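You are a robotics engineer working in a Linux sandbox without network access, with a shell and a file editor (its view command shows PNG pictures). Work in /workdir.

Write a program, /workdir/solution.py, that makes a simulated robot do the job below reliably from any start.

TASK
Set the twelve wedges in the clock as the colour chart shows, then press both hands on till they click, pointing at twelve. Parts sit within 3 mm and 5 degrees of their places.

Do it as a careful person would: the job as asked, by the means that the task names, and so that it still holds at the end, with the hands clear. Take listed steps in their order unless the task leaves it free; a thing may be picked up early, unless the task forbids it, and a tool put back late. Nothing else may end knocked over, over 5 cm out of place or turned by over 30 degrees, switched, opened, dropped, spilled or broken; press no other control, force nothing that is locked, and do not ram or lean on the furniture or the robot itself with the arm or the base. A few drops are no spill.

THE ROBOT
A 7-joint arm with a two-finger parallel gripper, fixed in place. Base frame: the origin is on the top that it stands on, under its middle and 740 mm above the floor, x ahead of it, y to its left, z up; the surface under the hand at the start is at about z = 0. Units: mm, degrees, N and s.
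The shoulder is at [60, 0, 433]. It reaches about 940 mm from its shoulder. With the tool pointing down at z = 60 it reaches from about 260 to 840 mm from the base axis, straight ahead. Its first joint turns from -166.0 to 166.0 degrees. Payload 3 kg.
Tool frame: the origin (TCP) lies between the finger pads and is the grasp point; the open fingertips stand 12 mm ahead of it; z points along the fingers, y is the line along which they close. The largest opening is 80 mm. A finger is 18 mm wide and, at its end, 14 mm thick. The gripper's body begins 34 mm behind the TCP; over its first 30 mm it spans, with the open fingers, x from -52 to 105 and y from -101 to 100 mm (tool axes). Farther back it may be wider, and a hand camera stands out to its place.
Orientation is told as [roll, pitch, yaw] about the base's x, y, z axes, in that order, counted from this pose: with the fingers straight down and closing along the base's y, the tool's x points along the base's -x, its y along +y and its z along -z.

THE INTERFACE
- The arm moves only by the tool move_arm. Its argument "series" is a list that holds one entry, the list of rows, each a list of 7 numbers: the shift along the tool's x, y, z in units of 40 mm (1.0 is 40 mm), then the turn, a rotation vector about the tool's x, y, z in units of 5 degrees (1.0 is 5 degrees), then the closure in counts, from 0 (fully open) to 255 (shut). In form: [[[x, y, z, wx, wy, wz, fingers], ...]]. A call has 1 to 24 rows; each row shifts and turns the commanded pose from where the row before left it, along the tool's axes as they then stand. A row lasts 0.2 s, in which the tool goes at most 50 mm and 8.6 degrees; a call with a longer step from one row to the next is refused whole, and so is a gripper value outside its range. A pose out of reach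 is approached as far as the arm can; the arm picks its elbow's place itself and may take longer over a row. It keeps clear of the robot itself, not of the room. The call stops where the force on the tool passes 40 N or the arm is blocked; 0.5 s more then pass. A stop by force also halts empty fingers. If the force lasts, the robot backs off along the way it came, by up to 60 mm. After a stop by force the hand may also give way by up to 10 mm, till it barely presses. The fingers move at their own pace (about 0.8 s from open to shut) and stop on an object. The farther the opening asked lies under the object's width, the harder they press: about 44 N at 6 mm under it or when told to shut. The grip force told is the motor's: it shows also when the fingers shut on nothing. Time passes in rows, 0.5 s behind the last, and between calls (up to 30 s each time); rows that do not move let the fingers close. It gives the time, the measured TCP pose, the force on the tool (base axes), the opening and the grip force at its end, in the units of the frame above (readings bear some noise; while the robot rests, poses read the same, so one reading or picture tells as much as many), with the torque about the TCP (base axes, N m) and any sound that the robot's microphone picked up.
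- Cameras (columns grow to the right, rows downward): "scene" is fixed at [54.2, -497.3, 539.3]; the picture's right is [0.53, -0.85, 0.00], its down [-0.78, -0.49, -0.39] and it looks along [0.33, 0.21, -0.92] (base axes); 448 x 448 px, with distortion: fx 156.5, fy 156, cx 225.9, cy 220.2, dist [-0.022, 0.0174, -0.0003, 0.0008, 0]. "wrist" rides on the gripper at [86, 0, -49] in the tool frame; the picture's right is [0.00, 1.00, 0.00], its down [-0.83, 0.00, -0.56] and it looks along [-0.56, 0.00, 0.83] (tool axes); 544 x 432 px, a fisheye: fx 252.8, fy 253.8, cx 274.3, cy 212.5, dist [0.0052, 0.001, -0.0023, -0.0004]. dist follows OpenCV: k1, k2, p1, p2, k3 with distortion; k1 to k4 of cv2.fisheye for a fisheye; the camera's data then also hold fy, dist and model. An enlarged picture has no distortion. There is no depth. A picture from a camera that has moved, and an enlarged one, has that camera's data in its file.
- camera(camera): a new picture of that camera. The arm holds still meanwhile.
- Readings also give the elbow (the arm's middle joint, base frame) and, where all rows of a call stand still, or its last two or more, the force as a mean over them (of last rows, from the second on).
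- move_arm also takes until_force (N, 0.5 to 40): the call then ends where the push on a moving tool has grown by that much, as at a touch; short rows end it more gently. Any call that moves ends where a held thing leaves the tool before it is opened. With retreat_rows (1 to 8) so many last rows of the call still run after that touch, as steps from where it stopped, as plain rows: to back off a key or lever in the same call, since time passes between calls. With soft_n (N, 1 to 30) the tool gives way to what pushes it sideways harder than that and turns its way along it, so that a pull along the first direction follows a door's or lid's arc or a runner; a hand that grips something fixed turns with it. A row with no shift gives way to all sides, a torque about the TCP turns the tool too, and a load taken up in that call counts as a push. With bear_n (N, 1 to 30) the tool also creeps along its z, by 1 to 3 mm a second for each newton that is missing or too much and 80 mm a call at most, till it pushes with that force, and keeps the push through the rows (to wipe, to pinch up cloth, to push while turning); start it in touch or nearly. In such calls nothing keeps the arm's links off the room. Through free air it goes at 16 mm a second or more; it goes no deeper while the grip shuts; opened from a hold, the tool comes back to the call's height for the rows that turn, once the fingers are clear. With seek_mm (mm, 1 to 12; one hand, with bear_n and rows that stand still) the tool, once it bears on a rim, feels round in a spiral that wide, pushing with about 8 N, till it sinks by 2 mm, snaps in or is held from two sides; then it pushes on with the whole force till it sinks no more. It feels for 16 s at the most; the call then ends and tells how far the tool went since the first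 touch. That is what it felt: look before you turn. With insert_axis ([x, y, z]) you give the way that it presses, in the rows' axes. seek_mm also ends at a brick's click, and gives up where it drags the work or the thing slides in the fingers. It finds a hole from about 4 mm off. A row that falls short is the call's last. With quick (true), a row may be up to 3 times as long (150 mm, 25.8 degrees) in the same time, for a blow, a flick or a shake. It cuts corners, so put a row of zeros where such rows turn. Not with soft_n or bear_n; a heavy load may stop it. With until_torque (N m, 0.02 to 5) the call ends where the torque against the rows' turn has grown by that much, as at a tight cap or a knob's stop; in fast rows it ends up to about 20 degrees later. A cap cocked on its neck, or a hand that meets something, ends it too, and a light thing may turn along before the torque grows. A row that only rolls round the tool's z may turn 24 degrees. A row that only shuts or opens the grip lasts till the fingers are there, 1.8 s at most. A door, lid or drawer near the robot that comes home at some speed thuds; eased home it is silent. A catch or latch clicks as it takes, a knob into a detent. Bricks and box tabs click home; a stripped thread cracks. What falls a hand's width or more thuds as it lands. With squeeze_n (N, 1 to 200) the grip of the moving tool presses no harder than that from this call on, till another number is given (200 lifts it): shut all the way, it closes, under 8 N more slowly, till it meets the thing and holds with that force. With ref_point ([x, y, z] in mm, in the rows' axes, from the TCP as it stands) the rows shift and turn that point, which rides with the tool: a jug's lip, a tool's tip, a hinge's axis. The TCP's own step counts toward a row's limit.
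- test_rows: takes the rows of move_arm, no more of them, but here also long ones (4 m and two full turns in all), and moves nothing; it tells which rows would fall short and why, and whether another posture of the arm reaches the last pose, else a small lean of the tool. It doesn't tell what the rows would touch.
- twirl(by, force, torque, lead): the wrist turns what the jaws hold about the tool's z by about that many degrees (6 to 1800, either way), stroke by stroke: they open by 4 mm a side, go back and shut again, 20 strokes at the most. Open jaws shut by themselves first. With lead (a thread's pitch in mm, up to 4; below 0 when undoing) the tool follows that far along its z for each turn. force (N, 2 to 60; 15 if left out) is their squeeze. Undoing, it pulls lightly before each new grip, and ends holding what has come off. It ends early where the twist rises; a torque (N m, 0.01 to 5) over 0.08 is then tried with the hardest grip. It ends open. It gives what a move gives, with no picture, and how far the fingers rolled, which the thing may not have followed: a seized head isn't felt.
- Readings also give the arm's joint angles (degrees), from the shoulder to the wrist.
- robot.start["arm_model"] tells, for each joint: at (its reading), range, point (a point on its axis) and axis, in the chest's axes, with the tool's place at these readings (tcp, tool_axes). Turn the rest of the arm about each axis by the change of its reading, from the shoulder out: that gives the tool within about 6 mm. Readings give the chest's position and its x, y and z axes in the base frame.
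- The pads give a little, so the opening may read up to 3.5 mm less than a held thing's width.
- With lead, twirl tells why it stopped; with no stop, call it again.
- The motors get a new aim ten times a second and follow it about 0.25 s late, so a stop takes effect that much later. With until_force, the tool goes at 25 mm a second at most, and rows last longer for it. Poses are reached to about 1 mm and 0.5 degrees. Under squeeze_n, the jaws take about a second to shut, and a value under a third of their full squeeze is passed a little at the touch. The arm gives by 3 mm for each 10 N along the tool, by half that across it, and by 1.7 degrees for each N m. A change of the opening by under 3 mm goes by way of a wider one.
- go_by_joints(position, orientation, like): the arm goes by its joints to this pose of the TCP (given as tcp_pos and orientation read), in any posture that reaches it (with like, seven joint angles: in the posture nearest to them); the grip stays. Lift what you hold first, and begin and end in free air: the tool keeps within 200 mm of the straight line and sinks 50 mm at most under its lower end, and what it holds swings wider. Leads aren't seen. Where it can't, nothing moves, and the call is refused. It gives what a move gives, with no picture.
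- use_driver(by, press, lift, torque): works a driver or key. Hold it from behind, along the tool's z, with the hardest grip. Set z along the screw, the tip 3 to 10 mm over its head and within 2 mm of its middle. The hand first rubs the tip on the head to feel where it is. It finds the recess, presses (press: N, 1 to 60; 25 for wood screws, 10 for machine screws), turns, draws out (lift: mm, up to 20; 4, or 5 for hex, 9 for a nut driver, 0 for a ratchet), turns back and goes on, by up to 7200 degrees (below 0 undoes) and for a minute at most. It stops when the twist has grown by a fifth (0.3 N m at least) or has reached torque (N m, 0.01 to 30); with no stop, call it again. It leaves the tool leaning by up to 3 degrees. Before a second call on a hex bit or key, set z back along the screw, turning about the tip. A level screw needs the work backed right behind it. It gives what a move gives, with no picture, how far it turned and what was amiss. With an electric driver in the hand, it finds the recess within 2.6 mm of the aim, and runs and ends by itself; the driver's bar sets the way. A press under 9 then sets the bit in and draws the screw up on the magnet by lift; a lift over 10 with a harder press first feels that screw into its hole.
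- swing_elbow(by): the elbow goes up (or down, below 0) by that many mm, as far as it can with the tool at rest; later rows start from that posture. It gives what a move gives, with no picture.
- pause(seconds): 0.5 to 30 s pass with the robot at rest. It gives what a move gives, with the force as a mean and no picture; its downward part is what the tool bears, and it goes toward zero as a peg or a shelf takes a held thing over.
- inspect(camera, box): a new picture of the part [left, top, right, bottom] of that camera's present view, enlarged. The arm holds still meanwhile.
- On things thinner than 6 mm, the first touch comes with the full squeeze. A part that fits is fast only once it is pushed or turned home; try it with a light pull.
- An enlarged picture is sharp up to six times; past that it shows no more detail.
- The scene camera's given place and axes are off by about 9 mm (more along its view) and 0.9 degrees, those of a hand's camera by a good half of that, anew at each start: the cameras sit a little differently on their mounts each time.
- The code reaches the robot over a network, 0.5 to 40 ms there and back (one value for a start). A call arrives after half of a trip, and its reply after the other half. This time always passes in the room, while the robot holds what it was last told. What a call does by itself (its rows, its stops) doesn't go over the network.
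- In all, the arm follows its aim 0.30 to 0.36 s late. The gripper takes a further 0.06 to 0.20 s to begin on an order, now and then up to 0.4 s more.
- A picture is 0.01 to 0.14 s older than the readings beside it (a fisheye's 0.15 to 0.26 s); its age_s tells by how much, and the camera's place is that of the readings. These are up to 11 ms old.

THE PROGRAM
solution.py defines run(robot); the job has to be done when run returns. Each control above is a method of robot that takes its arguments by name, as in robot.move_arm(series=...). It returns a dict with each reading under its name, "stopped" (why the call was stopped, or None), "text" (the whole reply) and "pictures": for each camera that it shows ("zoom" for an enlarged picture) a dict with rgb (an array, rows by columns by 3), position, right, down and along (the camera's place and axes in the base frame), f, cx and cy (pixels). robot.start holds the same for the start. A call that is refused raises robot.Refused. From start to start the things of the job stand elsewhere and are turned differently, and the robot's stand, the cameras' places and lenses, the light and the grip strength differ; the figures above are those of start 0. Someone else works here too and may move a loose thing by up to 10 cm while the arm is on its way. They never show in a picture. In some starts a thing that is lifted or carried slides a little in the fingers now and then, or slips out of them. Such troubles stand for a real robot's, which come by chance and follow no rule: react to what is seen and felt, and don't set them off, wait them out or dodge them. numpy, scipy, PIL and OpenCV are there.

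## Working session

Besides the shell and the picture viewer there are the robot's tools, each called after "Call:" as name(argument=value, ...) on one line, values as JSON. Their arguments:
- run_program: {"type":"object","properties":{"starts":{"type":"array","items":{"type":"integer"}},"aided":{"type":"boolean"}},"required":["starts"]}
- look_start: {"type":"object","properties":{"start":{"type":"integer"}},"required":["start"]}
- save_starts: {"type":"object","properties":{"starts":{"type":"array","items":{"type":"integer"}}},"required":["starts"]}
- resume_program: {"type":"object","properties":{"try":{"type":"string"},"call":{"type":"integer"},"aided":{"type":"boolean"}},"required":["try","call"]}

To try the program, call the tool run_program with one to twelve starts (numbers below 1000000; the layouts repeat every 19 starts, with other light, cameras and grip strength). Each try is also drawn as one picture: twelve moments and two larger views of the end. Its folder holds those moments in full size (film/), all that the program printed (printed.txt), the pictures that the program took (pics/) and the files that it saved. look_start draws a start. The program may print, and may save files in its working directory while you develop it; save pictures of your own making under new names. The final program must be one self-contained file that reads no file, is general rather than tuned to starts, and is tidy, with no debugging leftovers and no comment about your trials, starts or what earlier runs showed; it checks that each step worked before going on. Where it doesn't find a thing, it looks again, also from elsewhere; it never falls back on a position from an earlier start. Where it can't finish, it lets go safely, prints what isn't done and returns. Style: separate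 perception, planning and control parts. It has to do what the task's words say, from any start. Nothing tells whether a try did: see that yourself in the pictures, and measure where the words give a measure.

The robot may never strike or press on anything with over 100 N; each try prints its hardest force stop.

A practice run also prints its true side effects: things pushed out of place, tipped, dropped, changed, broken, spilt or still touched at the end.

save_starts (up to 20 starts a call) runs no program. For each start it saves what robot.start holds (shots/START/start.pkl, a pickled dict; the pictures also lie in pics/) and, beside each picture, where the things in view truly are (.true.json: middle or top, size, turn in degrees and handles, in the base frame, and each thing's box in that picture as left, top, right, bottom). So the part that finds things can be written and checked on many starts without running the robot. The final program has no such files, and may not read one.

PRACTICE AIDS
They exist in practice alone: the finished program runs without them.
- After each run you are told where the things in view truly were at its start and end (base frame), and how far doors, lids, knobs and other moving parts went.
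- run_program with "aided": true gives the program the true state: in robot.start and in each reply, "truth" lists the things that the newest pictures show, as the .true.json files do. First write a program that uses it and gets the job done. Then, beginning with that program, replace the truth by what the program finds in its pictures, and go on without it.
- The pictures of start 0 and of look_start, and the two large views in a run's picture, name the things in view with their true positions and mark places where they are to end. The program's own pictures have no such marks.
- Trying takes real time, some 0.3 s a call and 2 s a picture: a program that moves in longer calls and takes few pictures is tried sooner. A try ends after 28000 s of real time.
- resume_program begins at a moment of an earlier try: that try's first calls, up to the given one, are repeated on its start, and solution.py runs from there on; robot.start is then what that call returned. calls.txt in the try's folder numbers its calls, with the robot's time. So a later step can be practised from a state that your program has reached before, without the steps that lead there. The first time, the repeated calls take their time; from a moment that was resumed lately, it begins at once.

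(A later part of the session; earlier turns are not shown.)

```bash
cd /workdir && sed -n 1,330p src/40_control.py
```

```text
# ======================================================================================
# Control
# ======================================================================================

PART_NAMES = [f"wedge {hour}" for hour in HOURS] + [HOUR_HAND.name, MINUTE_HAND.name]

# How high over its seat a part is when it begins to enter the pocket or to go over the post.
ENTRY_HEIGHTS = {WEDGE: DIAL_FACE - POCKET_FLOOR, HOUR_HAND: SLEEVE_TOP - NUT_TOP, MINUTE_HAND: PIN_TOP - SLEEVE_TOP}

# The way on which a part feels for its opening: across the fingers' closing line and along it.
SWEEP = np.array([(0, 0), (0.6, 0), (1.2, 0)] + [(way * x, y) for way, y in ((-1, 0), (1, 0.6), (-1, -0.6), (1, -1.2), (-1, 1.2))
                                                 for x in np.arange(-1.8, 2.5, 0.6)])


class Stuck(Exception):
    """A step could not be carried out."""


class Slipped(Exception):
    """The held part has left the fingers."""


class Arm:
    """Moves the arm and the fingers, takes pictures, and keeps the latest readings."""

    def __init__(self, robot, camera):
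        self.robot, self.camera = robot, camera
        self.lens = robot.start["pictures"]["wrist"]
        self.held_gap = None
        self.note(robot.start)
        self.aim, self.closure = self.tool, self.closure_for(self.gap)

    def note(self, reply):
        axes = Rotation.from_euler("xyz", reply["orientation"], degrees=True).as_matrix() @ DOWN
        self.tool, self.gap = frame(axes, reply["tcp_pos"]), reply["finger_gap"]
        self.posture, self.text = np.array(reply["joint angles"]), reply["text"]
        if self.held_gap is not None and self.gap < self.held_gap / 2:
            self.held_gap, self.aim = None, self.tool
            raise Slipped()

    @staticmethod
    def closure_for(gap):
        return int(np.clip(round(255 * (1 - gap / WIDEST_GAP)), 0, 255))

    def rows_through(self, poses, stride):
        rows, last = [], self.aim
        for pose in poses:
            twist = twist_of(inverse(last) @ pose)
            count = int(max(np.linalg.norm(twist[:3]) / stride, np.degrees(np.linalg.norm(twist[3:])) / min(stride, 6))) + 1
            steps = [blend(last, pose, (i + 1) / count) for i in range(count)]
            for step in steps:
                twist, last = twist_of(inverse(last) @ step), step
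                rows.append([*(twist[:3] / 40).tolist(), *(np.degrees(twist[3:]) / 5).tolist(), self.closure])
        return rows

    def glide(self, *poses, stride=25.0, touch=None):
        """Moves in straight lines through the poses. Returns whether it got there without being stopped."""
        rows, options = self.rows_through(poses, stride), {} if touch is None else {"until_force": touch}
        for first in range(0, len(rows), 24):
            reply = self.robot.move_arm(series=[rows[first:first + 24]], **options)
            self.note(reply)
            if reply["stopped"] or "out of reach" in reply["text"]:
                self.aim = self.tool
                return False
        self.aim = poses[-1]
        return True

    def steer(self, *poses, **options):
        """Like glide, but makes up for the offset that is now read between the tool and its aim."""
        offset = inverse(self.tool) @ self.aim
        return self.glide(*(pose @ offset for pose in poses), **options)

    def bear(self, force, shift=np.zeros(3), rows=3, **options):
        """Pushes straight down with that force while it shifts sideways."""
        into_tool = self.tool[:3, :3].T
        row = [*(into_tool @ shift / 40 / rows).tolist(), 0, 0, 0, self.closure]
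        self.note(self.robot.move_arm(series=[[row] * rows], bear_n=force, insert_axis=(into_tool @ -Z).tolist(), **options))
        self.aim = self.tool

    def can_glide(self, *poses):
        return "fall short" not in self.robot.test_rows(series=[self.rows_through(poses, 25.0)[:24]])["text"]

    def swing(self, tool, posture):
        """Goes to the pose by the joints. Returns whether it got there, or None if the robot refused."""
        orientation = Rotation.from_matrix(tool[:3, :3] @ DOWN).as_euler("xyz", degrees=True)
        try:
            reply = self.robot.go_by_joints(position=tool[:3, 3].tolist(), orientation=orientation.tolist(), like=posture.tolist())
        except self.robot.Refused:
            return None
        self.note(reply)
        arrived = not reply["stopped"] and np.linalg.norm(self.tool[:3, 3] - tool[:3, 3]) < 8
        self.aim = tool if arrived else self.tool
        return arrived

    def open(self, gap=WIDEST_GAP):
        self.held_gap = None
        if self.closure != self.closure_for(gap):
            self.closure = self.closure_for(gap)
            self.glide(self.aim)

    def shut(self, width):
        """Shuts the fingers. Returns whether they hold something of about that width."""
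        self.closure = 255
        self.glide(self.aim)
        self.held_gap = self.gap if -5.5 < self.gap - width < 3.5 else None
        return self.held_gap is not None

    def look(self, half=None, lower=0):
        """A wrist picture from rest: the whole view, or so many pixels round a point below its middle, enlarged."""
        self.note(self.robot.pause(seconds=0.8))
        if half is None:
            picture = self.robot.camera(camera="wrist")["pictures"]["wrist"]
        else:
            x, y, half = int(self.lens["cx"]), int(self.lens["cy"]) + lower, int(half)
            picture = self.robot.inspect(camera="wrist", box=[x - half, y - half, x + half, y + half])["pictures"]["zoom"]
        return View(picture, self.camera, robot_screens(self.tool, self.gap))

    def look_at(self, target, radius):
        distance = np.linalg.norm(apply(self.tool, LENS) - target)
        return self.look(half=min(self.lens["f"] * np.arctan(radius / distance), 150))

    def look_at_fingers(self):
        return self.look(half=125, lower=45)


class Job:
    """The job's steps: map the table, find the parts, fit them one by one, and check the result."""
    ROUNDS_PER_PART = 8

    def __init__(self, robot):
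        self.camera = Camera()
        self.arm = Arm(robot, self.camera)
        self.scene = Scene()
        self.planner = Planner(Kinematics(robot.start), self.scene)
        self.chart_colours, self.overviews = None, []
        self.held, self.grip, self.in_hand = None, None, None
        self.clicked, self.rounds = set(), Counter()

    # ---- Getting about

    def clouds(self):
        return hand_clouds(self.arm.gap, self.held and self.held.shape, self.in_hand)

    def travel(self, tool):
        """Goes to the pose by a clear path. Returns whether it got there."""
        for _ in range(3):
            if self.follow_path(tool):
                return True
            if not self.back_off():
                break
        self.planner.failures += [tool] * 2
        return False

    def follow_path(self, tool):
        """Goes leg by leg, and plans anew where the arm has taken another posture than it was asked to."""
        for _ in range(3):
            stations = self.planner.path(self.arm.posture, tool, self.clouds())
            if stations is None:
                return False
            for pose, posture in stations:
                if not self.go_leg(pose, posture):
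                    return False
                if pose is tool:
                    return True
                if np.abs(self.arm.posture - posture).max() > 20:
                    break
        return False

    def go_leg(self, tool, posture, halvings=3):
        """A leg that the robot refuses is halved, and a short rest of it is gone in a straight line."""
        arm = self.arm
        arrived = arm.swing(tool, posture)
        if arrived is not None:
            return arrived
        if is_near(arm.tool, tool, 70, 20):
            return arm.can_glide(tool) and arm.glide(tool, stride=10, touch=8)
        middle = (arm.posture + posture) / 2
        return (halvings > 0 and self.go_leg(self.planner.kinematics.tool_at(middle), middle, halvings - 1)
                and self.go_leg(tool, posture, halvings - 1))

    def back_off(self):
        """Draws the hand a little way into freer air. Returns whether it moved."""
        arm = self.arm
        return any(arm.can_glide(goal) and arm.glide(goal, touch=8)
                   for goal in self.planner.ways_out(arm.posture, arm.tool, self.clouds()))

    # ---- Looking

    def views_of(self, target, radius, distance, wishes):
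        tools = self.planner.views_of(target, distance, wishes, self.clouds())
        tools.sort(key=lambda tool: self.planner.postures([tool])[0][0, 6])
        if tools and self.arm.posture[6] > self.planner.postures(tools)[0][:, 6].mean():
            tools.reverse()
        return [self.arm.look_at(target, radius) for tool in tools if self.travel(tool)]

    def overview(self, bearings, lean=8):
        """Whole pictures from high above the table, at these bearings round the robot."""
        views = []
        for bearing in sorted(bearings, reverse=bool(self.arm.posture[0] > np.mean(bearings))):
            above = turn(Z, bearing) @ (350 * X) + self.planner.kinematics.shoulder * [1, 1, 0] + 480 * Z
            if self.travel(frame(turn(Z, bearing) @ turn(Y, lean) @ DOWN, above)):
                views.append(self.arm.look())
        return views

    def map_table(self):
        """Finds the table, the chart and the dial, tunes the camera on the dial and reads the chart."""
        scene, views = self.scene, []
        x, y, z = self.arm.tool[:3, 3]
        inward = min(1, 390 / np.hypot(x, y))
        self.arm.glide(shifted(self.arm.tool, 25 * Z), frame(self.arm.tool[:3, :3], (x * inward, y * inward, max(z + 25, 340))))
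        for bearings in ((-90, -45, 0, 45, 90), (-112, -68, -22, 22, 68, 112)):
            views += self.overview(bearings)
            balance_on_table(views, self.camera)
            scene.table = find_table(views)
            scene.chart = None if scene.table is None else find_chart(views, scene.table, 0.3)
            scene.dial = None if scene.chart is None else find_dial(views, scene.chart_solids())
            if scene.dial is not None:
                break
        else:
            raise Stuck("the chart and the dial were not both found")
        self.tune_camera()
        scene.table = find_table(views)
        self.study_chart(views)
        return self.map_things(views)

    def study_chart(self, views):
        """Measures the chart and reads its colours: in these pictures, or else in new ones from before it."""
        scene = self.scene
        x, y, _ = scene.chart[:3, 3] - self.planner.kinematics.shoulder
        for bearings in ((), (-15, 15), (-35, 0, 35)):
            views = self.overview(np.degrees(np.arctan2(y, x)) + bearings, lean=0) if bearings else views
            chart = find_chart(views, scene.table, 0.65) if views else None
            if chart is not None:
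                scene.chart, self.chart_colours = chart, read_chart(views, chart)
            if self.chart_colours is not None:
                return
        raise Stuck("the chart could not be read")

    def tune_camera(self):
        scene, views = self.scene, []
        middle = apply(scene.dial, DIAL_FACE * Z)
        for turned in (0, 30):
            views += self.views_of(middle, 160, 400, [(turned, 0)])
            views += self.views_of(middle, 150, 240, [(turned - 80, 34), (turned, 34), (turned + 80, 34)])
            rough = find_dial(views, scene.chart_solids(), around=middle)
            fit = calibrate_on_dial(views, self.camera, scene.dial if rough is None else rough)
            if fit.score > 0.75 and len(views) > 2:
                scene.dial = turned_to_twelve(views, fit.pose)
                return
            self.camera.mount, self.camera.lens = np.eye(4), np.zeros(3)
        raise Stuck("the dial could not be measured")

    def map_things(self, views):
        """Maps the boards and the clutter, and returns the spots where parts may lie."""
        scene, self.overviews = self.scene, views
        screens = scene.chart_solids() + scene.dial_solids()
        scene.boards = find_boards(views, scene.table, screens)
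        scene.clutter, spots = find_clutter_and_spots(views, scene.table, screens)
        return spots

    def examine(self, target, radius=160, turned=0):
        """Looks at a place from three sides, and brings all that is known about it up to date."""
        scene = self.scene
        views = self.views_of(np.r_[target[:2], 20], radius, 300, [(turned - 70, 32), (turned + 70, 32), (turned, 0)])
        if len(views) < 2:
            return
        if not self.follow_dial(views):
            self.find_dial_again()
        for part in scene.loose + scene.fitted:
            if shown_twice(views, part.shape, part.pose, scene.large_solids()):
                self.measure_again(part, views)
        sure = [part for part in scene.loose if part.score >= SURE]
        doubtful = [part for part in scene.loose if part.score < SURE]
        scene.loose = sure + find_parts(views, scene.dial, scene.large_solids(), sure + scene.fitted, doubtful)
        for part in scene.loose + scene.fitted:
            if part.shape is WEDGE:
                earlier = self.overviews if part.colour_costs is None else []
                weigh_colours(views + earlier, part, scene.screens_for(part), self.chart_colours)
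        self.sort_out()

    def measure_again(self, part, views):
        """Sharpens a part's pose, or forgets the part if the pictures show that it is not there."""
        fit = fit_resting(views, part.shape, part.pose, self.scene.dial, self.scene.screens_for(part))
        if fit.count > 25 and fit.score > 0.65:
            part.pose, part.score = fit.pose, max(fit.score, SURE if part.score >= SURE else 0)
            self.scene.enter(part)
        elif fit.count > 25:
            self.scene.forget(part)

    def follow_dial(self, views):
        """Measures the dial anew if the pictures show it. Returns False if it is not where it was."""
        scene = self.scene
        screens = scene.large_solids() + [solid for part in scene.loose for solid in part.solids]
        if self.held:
            screens += [solid.placed(self.arm.tool @ self.in_hand).grown(1) for solid in self.held.shape.solids]
        fit = fit_dial(views, scene.dial, scene.fitted, screens)
        if fit.score < 0.7 and fit.count > 20:
            fit = max(fit, fit_dial(views, scene.dial, scene.fitted, screens, (8, 6, 4, 2.5, 1.5, 1, 0.6)), key=lambda f: f.score)
        if fit.score > 0.6 and fit.count > 20:
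            scene.move_dial(frame(fit.pose[:3, :3], (*fit.pose[:2, 3], scene.dial[2, 3])))
        return fit.score > 0.6 or fit.count <= 20

    def find_dial_again(self):
        scene = self.scene
        for turned in (0, 40):
            middle = apply(scene.dial, DIAL_FACE * Z)
            views = self.views_of(middle, 260, 400, [(turned, 0), (turned + 90, 12)])
            rough = find_dial(views, scene.chart_solids(), around=middle) if views else None
            if rough is not None:
                fit = fit_dial(views, turned_to_twelve(views, rough), scene.fitted, (), (6, 4, 2.5, 1.5, 1, 0.6))
                if fit.score > 0.6:
                    return scene.move_dial(frame(fit.pose[:3, :3], (*fit.pose[:2, 3], scene.dial[2, 3])))
        raise Stuck("the dial was not found again")

    def sort_out(self):
        """Gives each wedge the hour that has its colour on the chart, and keeps the likeliest of each hand."""
        scene = self.scene
        parts, names = scene.fitted + sorted(scene.loose, key=lambda part: -part.score), set()
        wedges = [part for part in parts if part.shape is WEDGE]
        for wedge, hour in zip(wedges, match_colours(wedges)):
            wedge.hour = hour
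        for part in parts:
            if part.name in PART_NAMES and part.name not in names:
                names.add(part.name)
                scene.enter(part)
            else:
                scene.forget(part)

    def all_found(self, least_score=0.0):
```

```bash
cd /workdir && sed -n 330,620p src/40_control.py
```

```text
    def all_found(self, least_score=0.0):
        return sum(part.score >= least_score for part in self.scene.loose + self.scene.fitted) == len(PART_NAMES)

    def visit(self, spots, turned=0):
        """Examines the spots that no known part accounts for, a group at a time, until all parts are found."""
        checked = []
        while not self.all_found(SURE):
            known = [part.middle[:2] for part in self.scene.loose + self.scene.fitted]
            spots = [spot for spot in spots if all(np.linalg.norm(spot[:2] - other) > 32 for other in known)]
            if not spots:
                doubtful = [part.middle for part in self.scene.loose
                            if part.score < SURE and all(np.linalg.norm(part.middle - place) > 40 for place in checked)]
                if not doubtful:
                    return
                checked.append(doubtful[0])
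                self.examine(doubtful[0], 110, turned - 25)
                continue
            group = [spots[0]]
            for spot in sorted(spots[1:], key=lambda spot: np.linalg.norm(spot - spots[0])):
                if cv2.minEnclosingCircle(np.float32(group + [spot])[:, :2].copy())[1] < 100:
                    group.append(spot)
            middle, radius = cv2.minEnclosingCircle(np.float32(group)[:, :2].copy())
            self.examine(np.array(middle), max(radius + 60, 110), turned)
            spots = [spot for spot in spots if not any(spot is member for member in group)]

    def search(self, spots=()):
        """Looks for the parts that are not known: at the spots given, then all over the table."""
        self.visit(list(spots))
        for turned, bearings in ((35, (-90, -45, 0, 45, 90)), (-35, (-112, -68, -22, 22, 68, 112))):
            if self.all_found():
                return
            views = self.overview(bearings, lean=12)
            chart = find_chart(views, self.scene.table, 0.65)
            self.scene.chart = self.scene.chart if chart is None else chart
            if not self.follow_dial(views):
                self.find_dial_again()
            self.visit(self.map_things(views) + [apply(self.scene.dial, 14 * Z + offset) for offset in (60 * X, -60 * X)], turned)

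    def look_for_lost(self, place):
        self.examine(place, 190)
        if not self.all_found():
            self.examine(place, 260, turned=35)
        self.search()

    # ---- Handling

    def still_there(self, part):
        """Checks from just above a part that it lies where it was seen, and sharpens its pose."""
        view, scene = self.arm.look_at_fingers(), self.scene
        fit = fit_resting([view], part.shape, part.pose, scene.dial, scene.screens_for(part), play=0.7)
        if fit.count < 10:
            return True
        if fit.score > 0.55:
            part.pose = fit.pose
        return fit.score > 0.55

    def pick_up(self, part, pick):
        """Takes the part. Returns whether it is in the fingers; if not, its place has been looked at again."""
        arm = self.arm
        arm.open(max(pick.opening, arm.gap))
        if not self.travel(pick.before):
            return False
        if self.still_there(part):
            tool = pick.grip.tool_on(part)
            arm.open(pick.opening)
            arm.glide(shifted(tool, pick.before[:3, 3] - pick.tool[:3, 3]), tool, stride=5, touch=5)
            if np.linalg.norm(arm.tool[:3, 3] - tool[:3, 3]) < 2.5 and arm.shut(pick.grip.width):
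                self.held, self.grip, self.in_hand = part, pick.grip, pose_in_fingers(part, pick.grip, arm.tool)
                self.scene.forget(part)
                arm.glide(shifted(arm.aim, 0.2 * pick.lift), shifted(arm.aim, pick.lift), stride=12)
                return True
            self.planner.failures.append(pick.before)
            arm.open(pick.opening)
            arm.glide(pick.before, stride=12)
        arm.open()
        self.look_for_lost(part.middle)
        return False

    def measure_held(self, view):
        fit = fit_held(view, self.held.shape, self.arm.tool, self.in_hand, self.grip.skew)
        if fit.score > 0.5:
            self.in_hand = fit.pose
        return fit.score > 0.5

    def let_go(self, put):
        """Opens the fingers and draws them straight up."""
        part, self.held = self.held, None
        part.pose = self.arm.tool @ self.in_hand
        self.arm.open(put.opening)
        self.arm.glide(shifted(self.arm.aim, 8 * Z), shifted(self.arm.aim, self.planner.HOVER * Z), stride=8)
        return part

    def lay_down(self):
        """Lays the held part on a free spot and looks how it has come to lie."""
        arm = self.arm
        self.measure_held(arm.look_at_fingers())
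        for _ in range(4):
            put = self.planner.plan_laying(self.held, self.in_hand, arm.gap + 0.7, arm.tool[:3, 3])
            if put and self.travel(put.above):
                break
        else:
            raise Stuck(f"no place was found to lay the {self.held.name} down")
        arm.glide(shifted(put.tool, -4 * Z), stride=4, touch=3)
        part = self.let_go(put)
        self.look_for_lost(part.middle)

    def plan_seating(self):
        part = self.held
        goals = [self.scene.seat(part) @ symmetry for symmetry in part.shape.symmetries]
        goal = min(goals, key=lambda goal: lean_of(goal @ inverse(self.in_hand)))
        return self.planner.put_at(part, goal, self.in_hand, self.arm.gap + 0.7, leeway=1.2)

    def height_over(self, put):
        return self.arm.tool[2, 3] - put.tool[2, 3]

    def lower_into(self, put, entry):
        """Comes down in stages, each setting right what the readings show, until it touches."""
        arm = self.arm
        for height in (entry + 7, entry + 2):
            midway = (self.height_over(put) + height) / 2
            if not arm.steer(shifted(put.tool, midway * Z), shifted(put.tool, height * Z), stride=4, touch=4):
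                return
        arm.steer(shifted(put.tool, (entry + 1.2) * Z), shifted(put.tool, -3 * Z), stride=1.5, touch=4)

    def feel_for_opening(self, put):
        """Slides the held part about its place under a light push until it sinks. Returns whether it did."""
        arm = self.arm
        arm.bear(2)
        along = arm.tool[:3, 1] * [1, 1, 0]
        axes, rim = np.array([np.cross(along, Z), along]), arm.tool[2, 3]
        lowest = rim
        for step in np.diff(np.r_[[axes @ (arm.tool - put.tool)[:3, 3]], SWEEP], axis=0):
            arm.bear(2, step @ axes)
            while arm.tool[2, 3] < lowest - 0.5:
                lowest = arm.tool[2, 3]
                arm.bear(3.5, rows=5, soft_n=1)
                if arm.tool[2, 3] < rim - 2.5:
                    return True
        return False

    def press_home(self, put, force):
        """Pushes on straight down. Returns whether a click was heard."""
        self.arm.glide(shifted(self.arm.aim, -(max(self.height_over(put), 0) + 3 + 0.3 * force) * Z), stride=1.0, touch=force)
        return heard_click(self.arm.text)

    def seat_held(self):
        """Fits the held part to the dial; where that fails, lays it down."""
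        arm, part = self.arm, self.held
        entry, misses = ENTRY_HEIGHTS[part.shape], 0
        for _ in range(6):
            put = self.plan_seating()
            if put is None or misses == 2:
                break
            if not (self.is_over(put) or self.travel(put.above)):
                break
            view = arm.look_at_fingers()
            if not self.measure_held(view):
                break
            if not self.follow_dial([view]):
                self.find_dial_again()
                continue
            put = self.plan_seating()
            if put is None or not self.is_over(put):
                continue
            self.lower_into(put, entry)
            early = self.height_over(put) - entry
            if (early < -2.5 or early < 4 and self.feel_for_opening(put)) and self.settle(put):
                return self.check_seated(self.let_go(put))
            misses += 1
            arm.glide(shifted(arm.tool, (self.planner.HOVER - self.height_over(put)) * Z), stride=10)
            if abs(early) < 4:
                self.correct_depth(early)
        self.lay_down()

    def correct_depth(self, early):
        """A touch that came early means that the held part is lower than it looked, along the line of sight."""
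        sight = unit(apply(self.in_hand, self.held.shape.middle) - LENS)
        self.in_hand = shifted(self.in_hand, sight * early / max(-self.arm.tool[2, :3] @ sight, 0.5))

    def is_over(self, put):
        return is_near(put.above, self.arm.tool, 12, 12)

    def settle(self, put):
        """Pushes a part that has entered the rest of the way. Returns whether it is home."""
        if self.held.shape is WEDGE:
            if self.height_over(put) > 0.7:
                self.arm.bear(4, rows=8, soft_n=1)
            return self.height_over(put) < 2.5
        clicked = heard_click(self.arm.text)
        for force in (6, 10, 16, 24):
            if not clicked and -3 < self.height_over(put) < (10 if force < 12 else 5):
                clicked = self.press_home(put, force)
        if clicked:
            self.clicked.add(self.held.name)
        return clicked or -3 < self.height_over(put) < 1.2

    def check_seated(self, part):
        """Looks from above whether the part that was just let go sits in its place."""
        scene = self.scene
        scene.loose.append(part)
        view = self.arm.look_at_fingers()
        self.follow_dial([view])
        stiffness = springs((2, 2, 0.3), (0.5, 0.5, 5))
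        fit = fit_part([view], part.shape, scene.seat(part), (2, 1.2, 0.7), stiffness, scene.screens_for(part))
        part.pose = fit.pose
        scene.enter(part)
        if fit.score < 0.6 or part not in scene.fitted:
            self.look_for_lost(part.middle)

    # ---- The job

    def fit_all(self, shape):
        """Fits the loose parts of one kind, as far as that can be done. A part that gives trouble waits its turn."""
        while True:
            parts = [part for part in self.scene.loose if part.shape is shape and self.rounds[part.name] < self.ROUNDS_PER_PART]
            parts.sort(key=lambda part: (self.rounds[part.name] // 4, -self.planner.urgency(part), part.hour))
            step = self.planner.next_step(parts)
            if step is None or self.rounds[step.part.name] > 2 * self.ROUNDS_PER_PART:
                return
            part = step.part
            self.rounds[part.name] += 1
            try:
                if self.pick_up(part, step.pick):
                    self.seat_held() if step.to_seat else self.lay_down()
            except Slipped:
                print(f"The {part.name} slipped out of the fingers.")
                self.held, place = None, self.arm.tool[:3, 3]
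                self.back_off()
                self.arm.open()
                self.look_for_lost(place)

    def is_done(self, shape):
        return sum(part.shape is shape for part in self.scene.fitted) == (12 if shape is WEDGE else 1)

    def fit_and_check(self, *shapes):
        """Fits these kinds in their order, each only once the one before is done, and then looks the dial over."""
        for _ in range(3):
            for shape in shapes:
                self.fit_all(shape)
                if not self.is_done(shape):
                    break
            self.arm.open()
            self.examine(self.scene.dial[:3, 3], 150)
            if all(map(self.is_done, shapes)):
                return True
            self.search()
        return False

    def work(self):
        self.search(self.map_table())
        if self.fit_and_check(WEDGE):
            self.fit_and_check(WEDGE, HOUR_HAND, MINUTE_HAND)

    def finish(self):
        """Lets go of anything still held where it cannot fall, and takes the hand clear."""
        arm = self.arm
        if arm.held_gap is not None:
            arm.glide(shifted(arm.tool, -arm.tool[2, 3] * Z), stride=5, touch=3)
            self.held = None
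            arm.open(arm.gap + 8)
        if arm.tool[2, 3] < 150:
            self.back_off()
        arm.open()

    def report(self):
        fitted = {part.name: self.scene.misfit(part) for part in self.scene.fitted}
        astray = [name for name in PART_NAMES if name not in fitted]
        undone = [", ".join(astray) + " not in place"] if astray else []
        undone += [f"{part.name} not heard to click" for part in self.scene.fitted
                   if part.shape is not WEDGE and part.name not in self.clicked]
        if undone:
            print("Not done: " + "; ".join(undone) + ".")
        else:
            distance, degrees = np.max(list(fitted.values()), axis=0)
            print(f"Done: all parts sit within {distance:.1f} mm and {degrees:.1f} degrees of their places; both hands clicked.")


def heard_click(text):
    return any(line.startswith("heard") and ("snap" in line or "click" in line) for line in text.splitlines())


def run(robot):
    job = Job(robot)
    try:
        job.work()
    except (Stuck, robot.Refused) as reason:
        print(f"Stopped early: {reason}.")
    with contextlib.suppress(Slipped, robot.Refused):
        job.finish()
    job.report()
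```

```bash
cd /workdir && sed -n 1,380p src/20_perception.py
```

```text
# ======================================================================================
# Perception
# ======================================================================================

TABLE_COLOUR = np.array([0.82, 1.0, 0.86])
WOOD_BRIGHTNESS, CHART_TAN = 1.6, 1.68  # against the table's green in the same light
GAMMA, CLIPPED = 2.2, 200  # a value this high may have been cut off
POINTS_PER_EDGE, RIM_INSET = 8, 0.25
SURE = 0.8  # the score from which a part's pose is beyond doubt


class Camera:
    """What is learnt about the wrist camera: its true place on the mount, its lens and its colour cast."""

    def __init__(self):
        self.mount = np.eye(4)
        self.lens = np.zeros(3)  # errors of the principal point and of the focal length, in focal lengths
        self.balance = np.ones(3)


class Colours:
    """A picture's pixels sorted into table, wood and the rest. `light` is 1 for the lit table's green."""

    def __init__(self, rgb):
        rgb = cv2.GaussianBlur(np.asarray(rgb, np.float32), (0, 0), 0.8)
        self.hue, self.saturation, value = cv2.split(cv2.cvtColor(rgb + 2, cv2.COLOR_RGB2HSV))
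        self.table = self.within(108, 160) & (self.saturation > 0.1) & (self.saturation < 0.31)
        self.wood = self.within(28, 44) & (self.saturation > 0.27) & (self.saturation < 0.55)
        levels = np.r_[value[self.table], value[self.wood] / WOOD_BRIGHTNESS]
        self.exposure = np.percentile(levels, 60) if len(levels) > 500 else 128.0
        self.light = value / self.exposure
        self.table &= self.light > 0.3
        self.wood &= self.light > 0.55
        self.ground_light = (self.light * (self.table + self.wood / WOOD_BRIGHTNESS)).astype(np.float32)
        shade = self.within(44, 160) & (self.saturation > 0.12) & (self.saturation < 0.42) & (self.light < 1.15)
        self.other = ~(self.table | self.wood | shade)
        self.paper = (self.saturation < 0.16) & (self.light > 0.8) & ~self.table

    def within(self, low, high):
        return (self.hue - low) % 360 < high - low


def balance_on_table(views, camera):
    """Takes the colour cast out by the table's known green."""
    rgb = np.concatenate([view.rgb[view.open_pixels] for view in views]) + 2
    tint = np.log(rgb / rgb[:, 1:2])
    green = np.log(TABLE_COLOUR)
    for width in (0.2, 0.12, 0.08, 0.06):
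        near = np.abs(tint - green).max(axis=1) < width
        near &= tint[:, 0] + tint[:, 2] < -0.2
        green = np.median(tint[near], axis=0) if near.any() else green
    camera.balance = TABLE_COLOUR / np.exp(green)


class View:
    """One picture, with the solids that are known to stand in its way."""

    def __init__(self, picture, camera, screens=()):
        axes = np.c_[picture["right"], picture["down"], picture["along"]]
        self.told = frame(Rotation.from_matrix(axes).as_matrix(), picture["position"])
        self.camera, self.screens = camera, list(screens)
        self.rgb = np.asarray(picture["rgb"], np.float32)
        self.fisheye = np.asarray(picture["dist"], float) if picture.get("model") == "fisheye" else None
        self.told_focal = np.array([picture["f"], picture.get("fy", picture["f"])])
        self.told_centre = np.array([picture["cx"], picture["cy"]]) - (0 if self.fisheye is None else 0.5)

    @property
    def focal(self):
        return self.told_focal * (1 + self.camera.lens[2])

    @property
    def centre(self):
        return self.told_centre + self.told_focal * self.camera.lens[:2]

    @property
    def pose(self):
        return self.told @ self.camera.mount

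    @property
    def eye(self):
        return self.pose[:3, 3]

    def project(self, points):
        local = apply(inverse(self.pose), points)
        if self.fisheye is None:
            return local[..., :2] / np.maximum(local[..., 2:], 1e-3) * self.focal + self.centre
        aside = np.linalg.norm(local[..., :2], axis=-1, keepdims=True) + 1e-9
        angle = np.arctan2(aside, local[..., 2:])
        bent = angle * np.polyval(np.r_[self.fisheye[::-1], 1], np.minimum(angle, 1.3) ** 2)
        return local[..., :2] * bent / aside * self.focal + self.centre

    def rays(self, pixels):
        plane = (np.asarray(pixels, float) - self.centre) / self.focal
        if self.fisheye is not None:
            bent = np.linalg.norm(plane, axis=-1, keepdims=True) + 1e-9
            angle = bent / np.polyval(np.r_[self.fisheye[::-1], 1], bent ** 2)
            plane = plane * np.tan(np.minimum(angle, 1.5)) / bent
        return unit(at_height(plane, 1.0)) @ self.pose[:3, :3].T

    def meet_level(self, pixels, z):
        rays = self.rays(pixels)
        return self.eye + rays * (z - self.eye[2]) / np.minimum(rays[..., 2:], -0.05)

    def shows(self, points, border=3, screens=()):
        """For each point, whether it lies in the picture and behind no known solid."""
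        pixels = self.project(points)
        seen = ((pixels > border) & (pixels < np.array(self.rgb.shape[1::-1]) - 1 - border)).all(axis=1)
        if self.fisheye is not None:
            seen &= np.linalg.norm((pixels - self.centre) / self.focal, axis=1) < 1.04
        eye = self.eye
        for solid in [*self.screens, *screens]:
            if seen.any():
                seen[seen] = ~solid.hides(eye, points[seen])
        return seen

    @cached_property
    def colours(self):
        return Colours(self.rgb * self.camera.balance)

    @cached_property
    def open_pixels(self):
        """Mask of the pixels that look past the robot."""
        rows, columns = self.rgb.shape[:2]
        pixels = np.stack(np.meshgrid(np.arange(1.5, columns, 4), np.arange(1.5, rows, 4)), axis=-1)
        seen = self.shows(self.eye + 1500 * self.rays(pixels.reshape(-1, 2)), border=0).reshape(pixels.shape[:2])
        return np.pad((cv2.resize(seen.astype(np.float32), (columns, rows)) > 0.9)[1:-1, 1:-1], 1)

    def pixels_behind(self, solids):
        """Mask of the pixels that the solids cover."""
        mask = np.zeros(self.rgb.shape[:2], np.uint8)
        for solid in solids:
            corners = solid.corners
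            points = np.concatenate([corners * (1 - share) + corner * share
                                     for corner in corners[::len(corners) // 12 + 1] for share in (0, 0.25, 0.5)])
            points = points[dot(unit(points - self.eye), self.pose[:3, 2]) > 0.2]
            if len(points) > 2:
                cv2.fillConvexPoly(mask, cv2.convexHull(self.project(points).round().astype(np.int32)), 1)
        return mask > 0

    def sample(self, image, points):
        """The image's values where the points appear."""
        pixels = self.project(points).astype(np.float32)
        rows = pixels.reshape(len(pixels), -1, 2)
        values = [cv2.remap(image, rows[i:i + 30000], None, cv2.INTER_LINEAR, borderMode=cv2.BORDER_REPLICATE)
                  for i in range(0, len(rows), 30000)]
        return np.concatenate(values).reshape(pixels.shape[:-1] + image.shape[2:])


def robot_screens(tool, gap):
    """The parts of the robot that can hide things from the wrist camera."""
    hand = [PALM.grown(2), *(finger.grown(1) for finger in finger_solids(gap))]
    return [solid.placed(tool) for solid in hand] + [solid.grown(4) for solid in STAND]


# ---- Matching outlines with pictures -------------------------------------------------

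@dataclass
class Trace:
    """An outline as found in one picture: the picture's edge lies `gap` from each point along `normal`."""
    points: np.ndarray
    normal: np.ndarray
    gap: np.ndarray
    weight: np.ndarray
    contrast: np.ndarray
    pixel: np.ndarray
    is_rim: np.ndarray

    def slopes(self, pose):
        """How the gaps close as the outline shifts and turns in the axes of that pose."""
        normal = self.normal @ pose[:3, :3]
        return np.c_[normal, np.cross(apply(inverse(pose), self.points), normal)]

    @property
    def noise(self):
        return 0.1 + 0.6 * self.pixel

    @property
    def agreement(self):
        return self.contrast / (1 + (self.gap / (0.3 + self.pixel)) ** 4)


def trace_outline(view, outline, reach, screens=()):
    """Searches the picture for the edge that lies within `reach` of each visible point of the outline."""
    rays = unit(outline.points - view.eye)
    facing = -np.c_[dot(outline.first, rays), dot(outline.second, rays)]
    most, least, glossy = facing.max(axis=1), facing.min(axis=1), outline.rounding > 0
    is_rim = (most > 0) & (least <= 0.15 * glossy)
    is_crease = ~is_rim & ((least > 0.15) | (outline.shade > 0))
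    normal = np.cross(outline.along, rays)
    weight = np.minimum(2 * np.linalg.norm(normal, axis=1), 1) * (is_rim * outline.rim + is_crease * outline.crease)
    outward = unit(sum(face * (2 - face[:, 2:]) for face in (outline.first, outline.second)))
    # A glossy face seen at a slant mirrors the ground, and a lower edge lies in its own shadow.
    weight *= np.where(glossy, np.clip((most - 0.1) / 0.25, 0, 1) * (1 + 0.4 * np.minimum(outward[:, 2], 0)), 1)
    normal = unit(normal) * np.sign(dot(normal, np.where(outline.shade[:, None] > 0, outline.second, outward)))[:, None]
    points = outline.points + outline.rounding[:, None] * np.where(is_rim[:, None], normal, outward)
    keep = weight > 0.05
    keep[keep] = view.shows(points[keep], screens=screens)
    points, normal, weight = points[keep], normal[keep], weight[keep]
    if not keep.any():
        return Trace(points, normal, *[weight] * 5)

    pixel = np.linalg.norm(points - view.eye, axis=1) / view.focal[0]
    step = np.maximum(np.maximum(0.5 * pixel, 0.08), reach / 12)
    offsets = step[:, None] * np.arange(-17, 18)
    across = points[:, None] + offsets[..., None] * normal[:, None]
    aside = outline.along[keep][:, None] * np.maximum(pixel, 0.4)[:, None, None]
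    profile = view.sample(view.rgb, np.stack([across - aside, across, across + aside], axis=1)).mean(axis=1)
    slope = 5 * ndimage.gaussian_filter1d(profile, 2.0, axis=1, order=1, mode="nearest")
    strength = np.where(outline.shade[keep, None] > 0, -slope.sum(axis=2) / 3 ** 0.5, np.linalg.norm(slope, axis=2))
    is_peak = (strength >= np.roll(strength, 1, axis=1)) & (strength > np.roll(strength, -1, axis=1))
    nearness = np.exp(-0.5 * (offsets / np.maximum(reach, 2 * pixel)[:, None]) ** 2)
    merit = is_peak * np.sqrt(np.maximum(strength, 0)) * nearness
    row, best = np.arange(len(points)), merit[:, 3:-3].argmax(axis=1) + 3
    before, peak, after = (strength[row, best + i] for i in (-1, 0, 1))
    fine = np.clip(0.5 * (before - after) / np.minimum(before - 2 * peak + after, -1e-6), -0.5, 0.5)
    contrast = (merit[row, best] > 0) * peak ** 2 / (peak ** 2 + 12.0 ** 2)
    return Trace(points, normal, offsets[row, best] + fine * step, weight, contrast, pixel, is_rim[keep])


def solve_robustly(slopes, traces, reach, stiffness, strain):
    """The step that closes the traces' gaps, outliers aside, against springs that are strained already."""
    gap, noise = (np.concatenate([getattr(t, name) for t in traces]) for name in ("gap", "noise"))
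    weight = np.concatenate([t.weight * t.contrast for t in traces]) / noise ** 2
    scale = np.maximum(reach / 3, 0.7 * noise)
    step = np.zeros(len(stiffness))
    for width in (3, 2, 1, 1):
        w = weight / (1 + ((gap - slopes @ step) / (width * scale)) ** 2) ** 2
        step = np.linalg.solve(slopes.T * w @ slopes + np.diag(stiffness), slopes.T @ (w * gap) - stiffness * strain)
    return step


def springs(shifts, turns):
    """Stiffnesses for a pose that is known to so many mm and degrees along its own axes."""
    return np.r_[np.broadcast_to(shifts, 3), np.radians(np.broadcast_to(turns, 3))] ** -2.0


@dataclass
class Fit:
    """A pose, the share of the outline that the pictures confirm, and how many points were in view."""
    pose: np.ndarray
    score: float
    count: float


def fit_outline(views, outline, pose, reaches, stiffness=springs(10, 20), own=(), screens=()):
    """Moves an outline onto the edges in the pictures; `own` are solids that move with it and hide parts of it.

    Shine on a rounded edge makes a whole rim look a little inset, so that inset is solved for too.
    The points of one edge share their error, so the springs count for as many of them.
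    """
    start, stiffness = pose, POINTS_PER_EDGE * np.r_[stiffness, RIM_INSET ** -2]

    def traces_at(reach):
        placed = outline.placed(pose)
        hiding = [*screens, *(solid.placed(pose).grown(-0.6) for solid in own)]
        return [trace_outline(view, placed, reach, hiding) for view in views]

    for reach in reaches:
        traces = traces_at(reach)
        slopes = np.concatenate([np.c_[t.slopes(pose), t.is_rim] for t in traces])
        pose = pose @ nudge(solve_robustly(slopes, traces, reach, stiffness, np.r_[twist_of(inverse(start) @ pose), 0])[:6])
    traces = traces_at(0.5)
    count = sum(t.weight.sum() for t in traces)
    return Fit(pose, sum((t.weight * t.agreement).sum() for t in traces) / max(count, 1e-6), count)


def fit_part(views, shape, pose, reaches, stiffness=springs(20, 40), screens=(), axes=np.eye(3)):
    """Fits a part's outline. The springs act at its middle, along the given axes."""
    pivot = frame(axes, apply(pose, shape.middle))
    offset = inverse(pivot) @ pose
    own = [solid.placed(offset) for solid in shape.solids] if len(shape.solids) > 1 else ()
    fit = fit_outline(views, shape.outline.placed(offset), pivot, reaches, stiffness, own, screens)
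    return Fit(fit.pose @ offset, fit.score, fit.count)


# ---- The dial ------------------------------------------------------------------------

def dial_outline(fitted=()):
    """The dial's edges, with those of the parts that are fitted to it."""
    outline = DIAL_RIM if any(part.shape is not WEDGE for part in fitted) else DIAL_RIM + POST_OUTLINE
    for hour in set(HOURS) - {part.hour for part in fitted}:
        outline += POCKET_RIM.placed(hour_frame(hour))
    for part in fitted:
        outline += part.shape.outline.placed(part.on_dial, weight=0.15)
    return outline


def fit_dial(views, dial, fitted, screens, reaches=(2.5, 1.5, 1, 0.6)):
    own = [solid.placed(part.on_dial) for part in fitted for solid in part.shape.solids] + [DIAL_BODY.grown(-1.5)]
    return fit_outline(views, dial_outline(fitted), dial, reaches, springs((20, 20, 0.01), (0.001, 0.001, 10)), own, screens)


def calibrate_on_dial(views, camera, dial):
    """Finds the camera's true mount and lens, together with the dial, from views taken all round it."""
    outline = dial_outline()
    stiffness = np.r_[springs((30, 30, 0.001), (0.001, 0.001, 10)), springs(8, 1), np.array([0.003, 0.003, 0.01]) ** -2]
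    for reach in (6, 5, 4, 3, 2, 1.5, 1, 1, 0.7, 0.7):
        traces = [trace_outline(view, outline.placed(dial), reach) for view in views]
        slopes = []
        for trace, view in zip(traces, views):
            by_mount, local = trace.slopes(view.pose), apply(inverse(view.pose), trace.points)
            by_lens = np.c_[by_mount[:, :2] * local[:, 2:], dot(by_mount[:, :2], local[:, :2])]
            slopes.append(np.c_[trace.slopes(dial), -by_mount, by_lens])
        strain = np.r_[0, 0, dial[2, 3], 0, 0, 0, twist_of(camera.mount), camera.lens]
        step = solve_robustly(np.concatenate(slopes), traces, reach, stiffness, strain)
        dial, camera.mount = dial @ nudge(step[:6]), camera.mount @ nudge(step[6:12])
        camera.lens = camera.lens + step[12:]
    return fit_outline(views, outline, dial, ())


def find_dial(views, screens, around=None):
    """The dial, up to whole hours: twelve evenly spaced patches in a disc of wood. None if there is none."""
    def face_shade(view):
        light = np.where(view.colours.wood, view.colours.light, 0.01).astype(np.float32)
        size = int(30 * view.focal[0] / view.eye[2]) | 1
        shade = np.log(light / cv2.dilate(light, np.ones((size, size), np.uint8)))
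        return [np.where(view.colours.wood, np.maximum(shade, -0.5), -0.5), view.colours.wood]

    plan = PlanView(views, DIAL_FACE, face_shade, screens, around)
    shade, wood = plan.layers
    x, y = np.meshgrid(*[np.arange(-43, 44) * plan.CELL] * 2)
    radius, wave = np.hypot(x, y), np.exp(12j * np.arctan2(y, x))

    def mean_over(layer, region, factor=1.0):
        return cv2.filter2D(layer, -1, (region * factor / region.sum()).astype(np.float32))

    pockets = (radius > 75) & (radius < 111)
    shade = np.where(plan.seen, shade + 0.25, 0).astype(np.float32)
    response = -mean_over(shade, pockets, wave.real) - 1j * mean_over(shade, pockets, wave.imag)
    merit = np.abs(response) * mean_over(wood, radius < 45) * mean_over(wood, (radius > 117) & (radius < 125))
    best = np.unravel_index(merit.argmax(), merit.shape)
    if merit[best] < 0.015:
        return None
    return level_frame(*plan.points[best][:2], 0, np.degrees(np.angle(response[best])) / 12)


def turned_to_twelve(views, dial):
    """The dial's frame turned by whole hours so that its numerals read right."""
    scale, half = 3, 210
    numerals = np.zeros((2 * half, 2 * half), np.uint8)
    for hour in HOURS:
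        (width, height), _ = cv2.getTextSize(str(hour), cv2.FONT_HERSHEY_SIMPLEX, 1.55, 5)
        up, left = apply(hour_frame(hour), NUMERAL_RADIUS * scale * X)[:2]
        corner = int(half - left - width / 2), int(half - up + height / 2)
        cv2.putText(numerals, str(hour), corner, cv2.FONT_HERSHEY_SIMPLEX, 1.55, 255, 5)
    left, up = np.meshgrid(*[(half - np.arange(2 * half)) / scale] * 2)
    ring = np.abs(np.hypot(left, up) - NUMERAL_RADIUS) < 11
    wanted = cv2.GaussianBlur(numerals.astype(np.float32), (0, 0), scale)[ring]
    face = at_height(np.c_[up[ring], left[ring]], DIAL_FACE)
    matches = np.zeros(12)
    for view in views:
        grey = view.rgb[..., 0] + 2
        size = int(5 * view.focal[0] / (view.eye[2] - DIAL_FACE)) | 1
        ink = 1 - grey / cv2.morphologyEx(grey, cv2.MORPH_CLOSE, np.ones((size, size), np.uint8))
        ink = cv2.GaussianBlur(ink * view.open_pixels, (0, 0), size / 5)
        matches += [view.sample(ink, apply(dial @ hour_frame(hour), face)) @ (wanted - wanted.mean()) for hour in HOURS]
    return dial @ hour_frame(HOURS[matches.argmax()])


# ---- The table and what stands on it -------------------------------------------------

class PlanView:
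    """Layers made from several pictures, laid on one level and averaged."""
    CELL = 3.0

    def __init__(self, views, z, layers_of, screens=(), around=None):
        low, high = ((-450, -1150), (1150, 1150)) if around is None else (around[:2] - 330, around[:2] + 330)
        self.points = at_height(np.stack(np.meshgrid(*map(np.arange, low, high, [self.CELL] * 2)), axis=-1), z)
        total, weights = 0.0, 1e-6
        for view in views:
            clear = view.open_pixels & ~view.pixels_behind(screens)
            values = view.sample(np.dstack([clear, *layers_of(view)]).astype(np.float32), self.points)
            weight = (values[..., 0] > 0.99) * (500 / np.linalg.norm(self.points - view.eye, axis=-1)) ** 4
            total, weights = total + weight[..., None] * values[..., 1:], weights + weight
        self.layers = list(np.moveaxis(total / weights[..., None], -1, 0).astype(np.float32))
        self.seen = weights > 1e-3

    def opened(self, mask, width):
        disc = cv2.getStructuringElement(cv2.MORPH_ELLIPSE, (int(width / self.CELL) | 1,) * 2)
```

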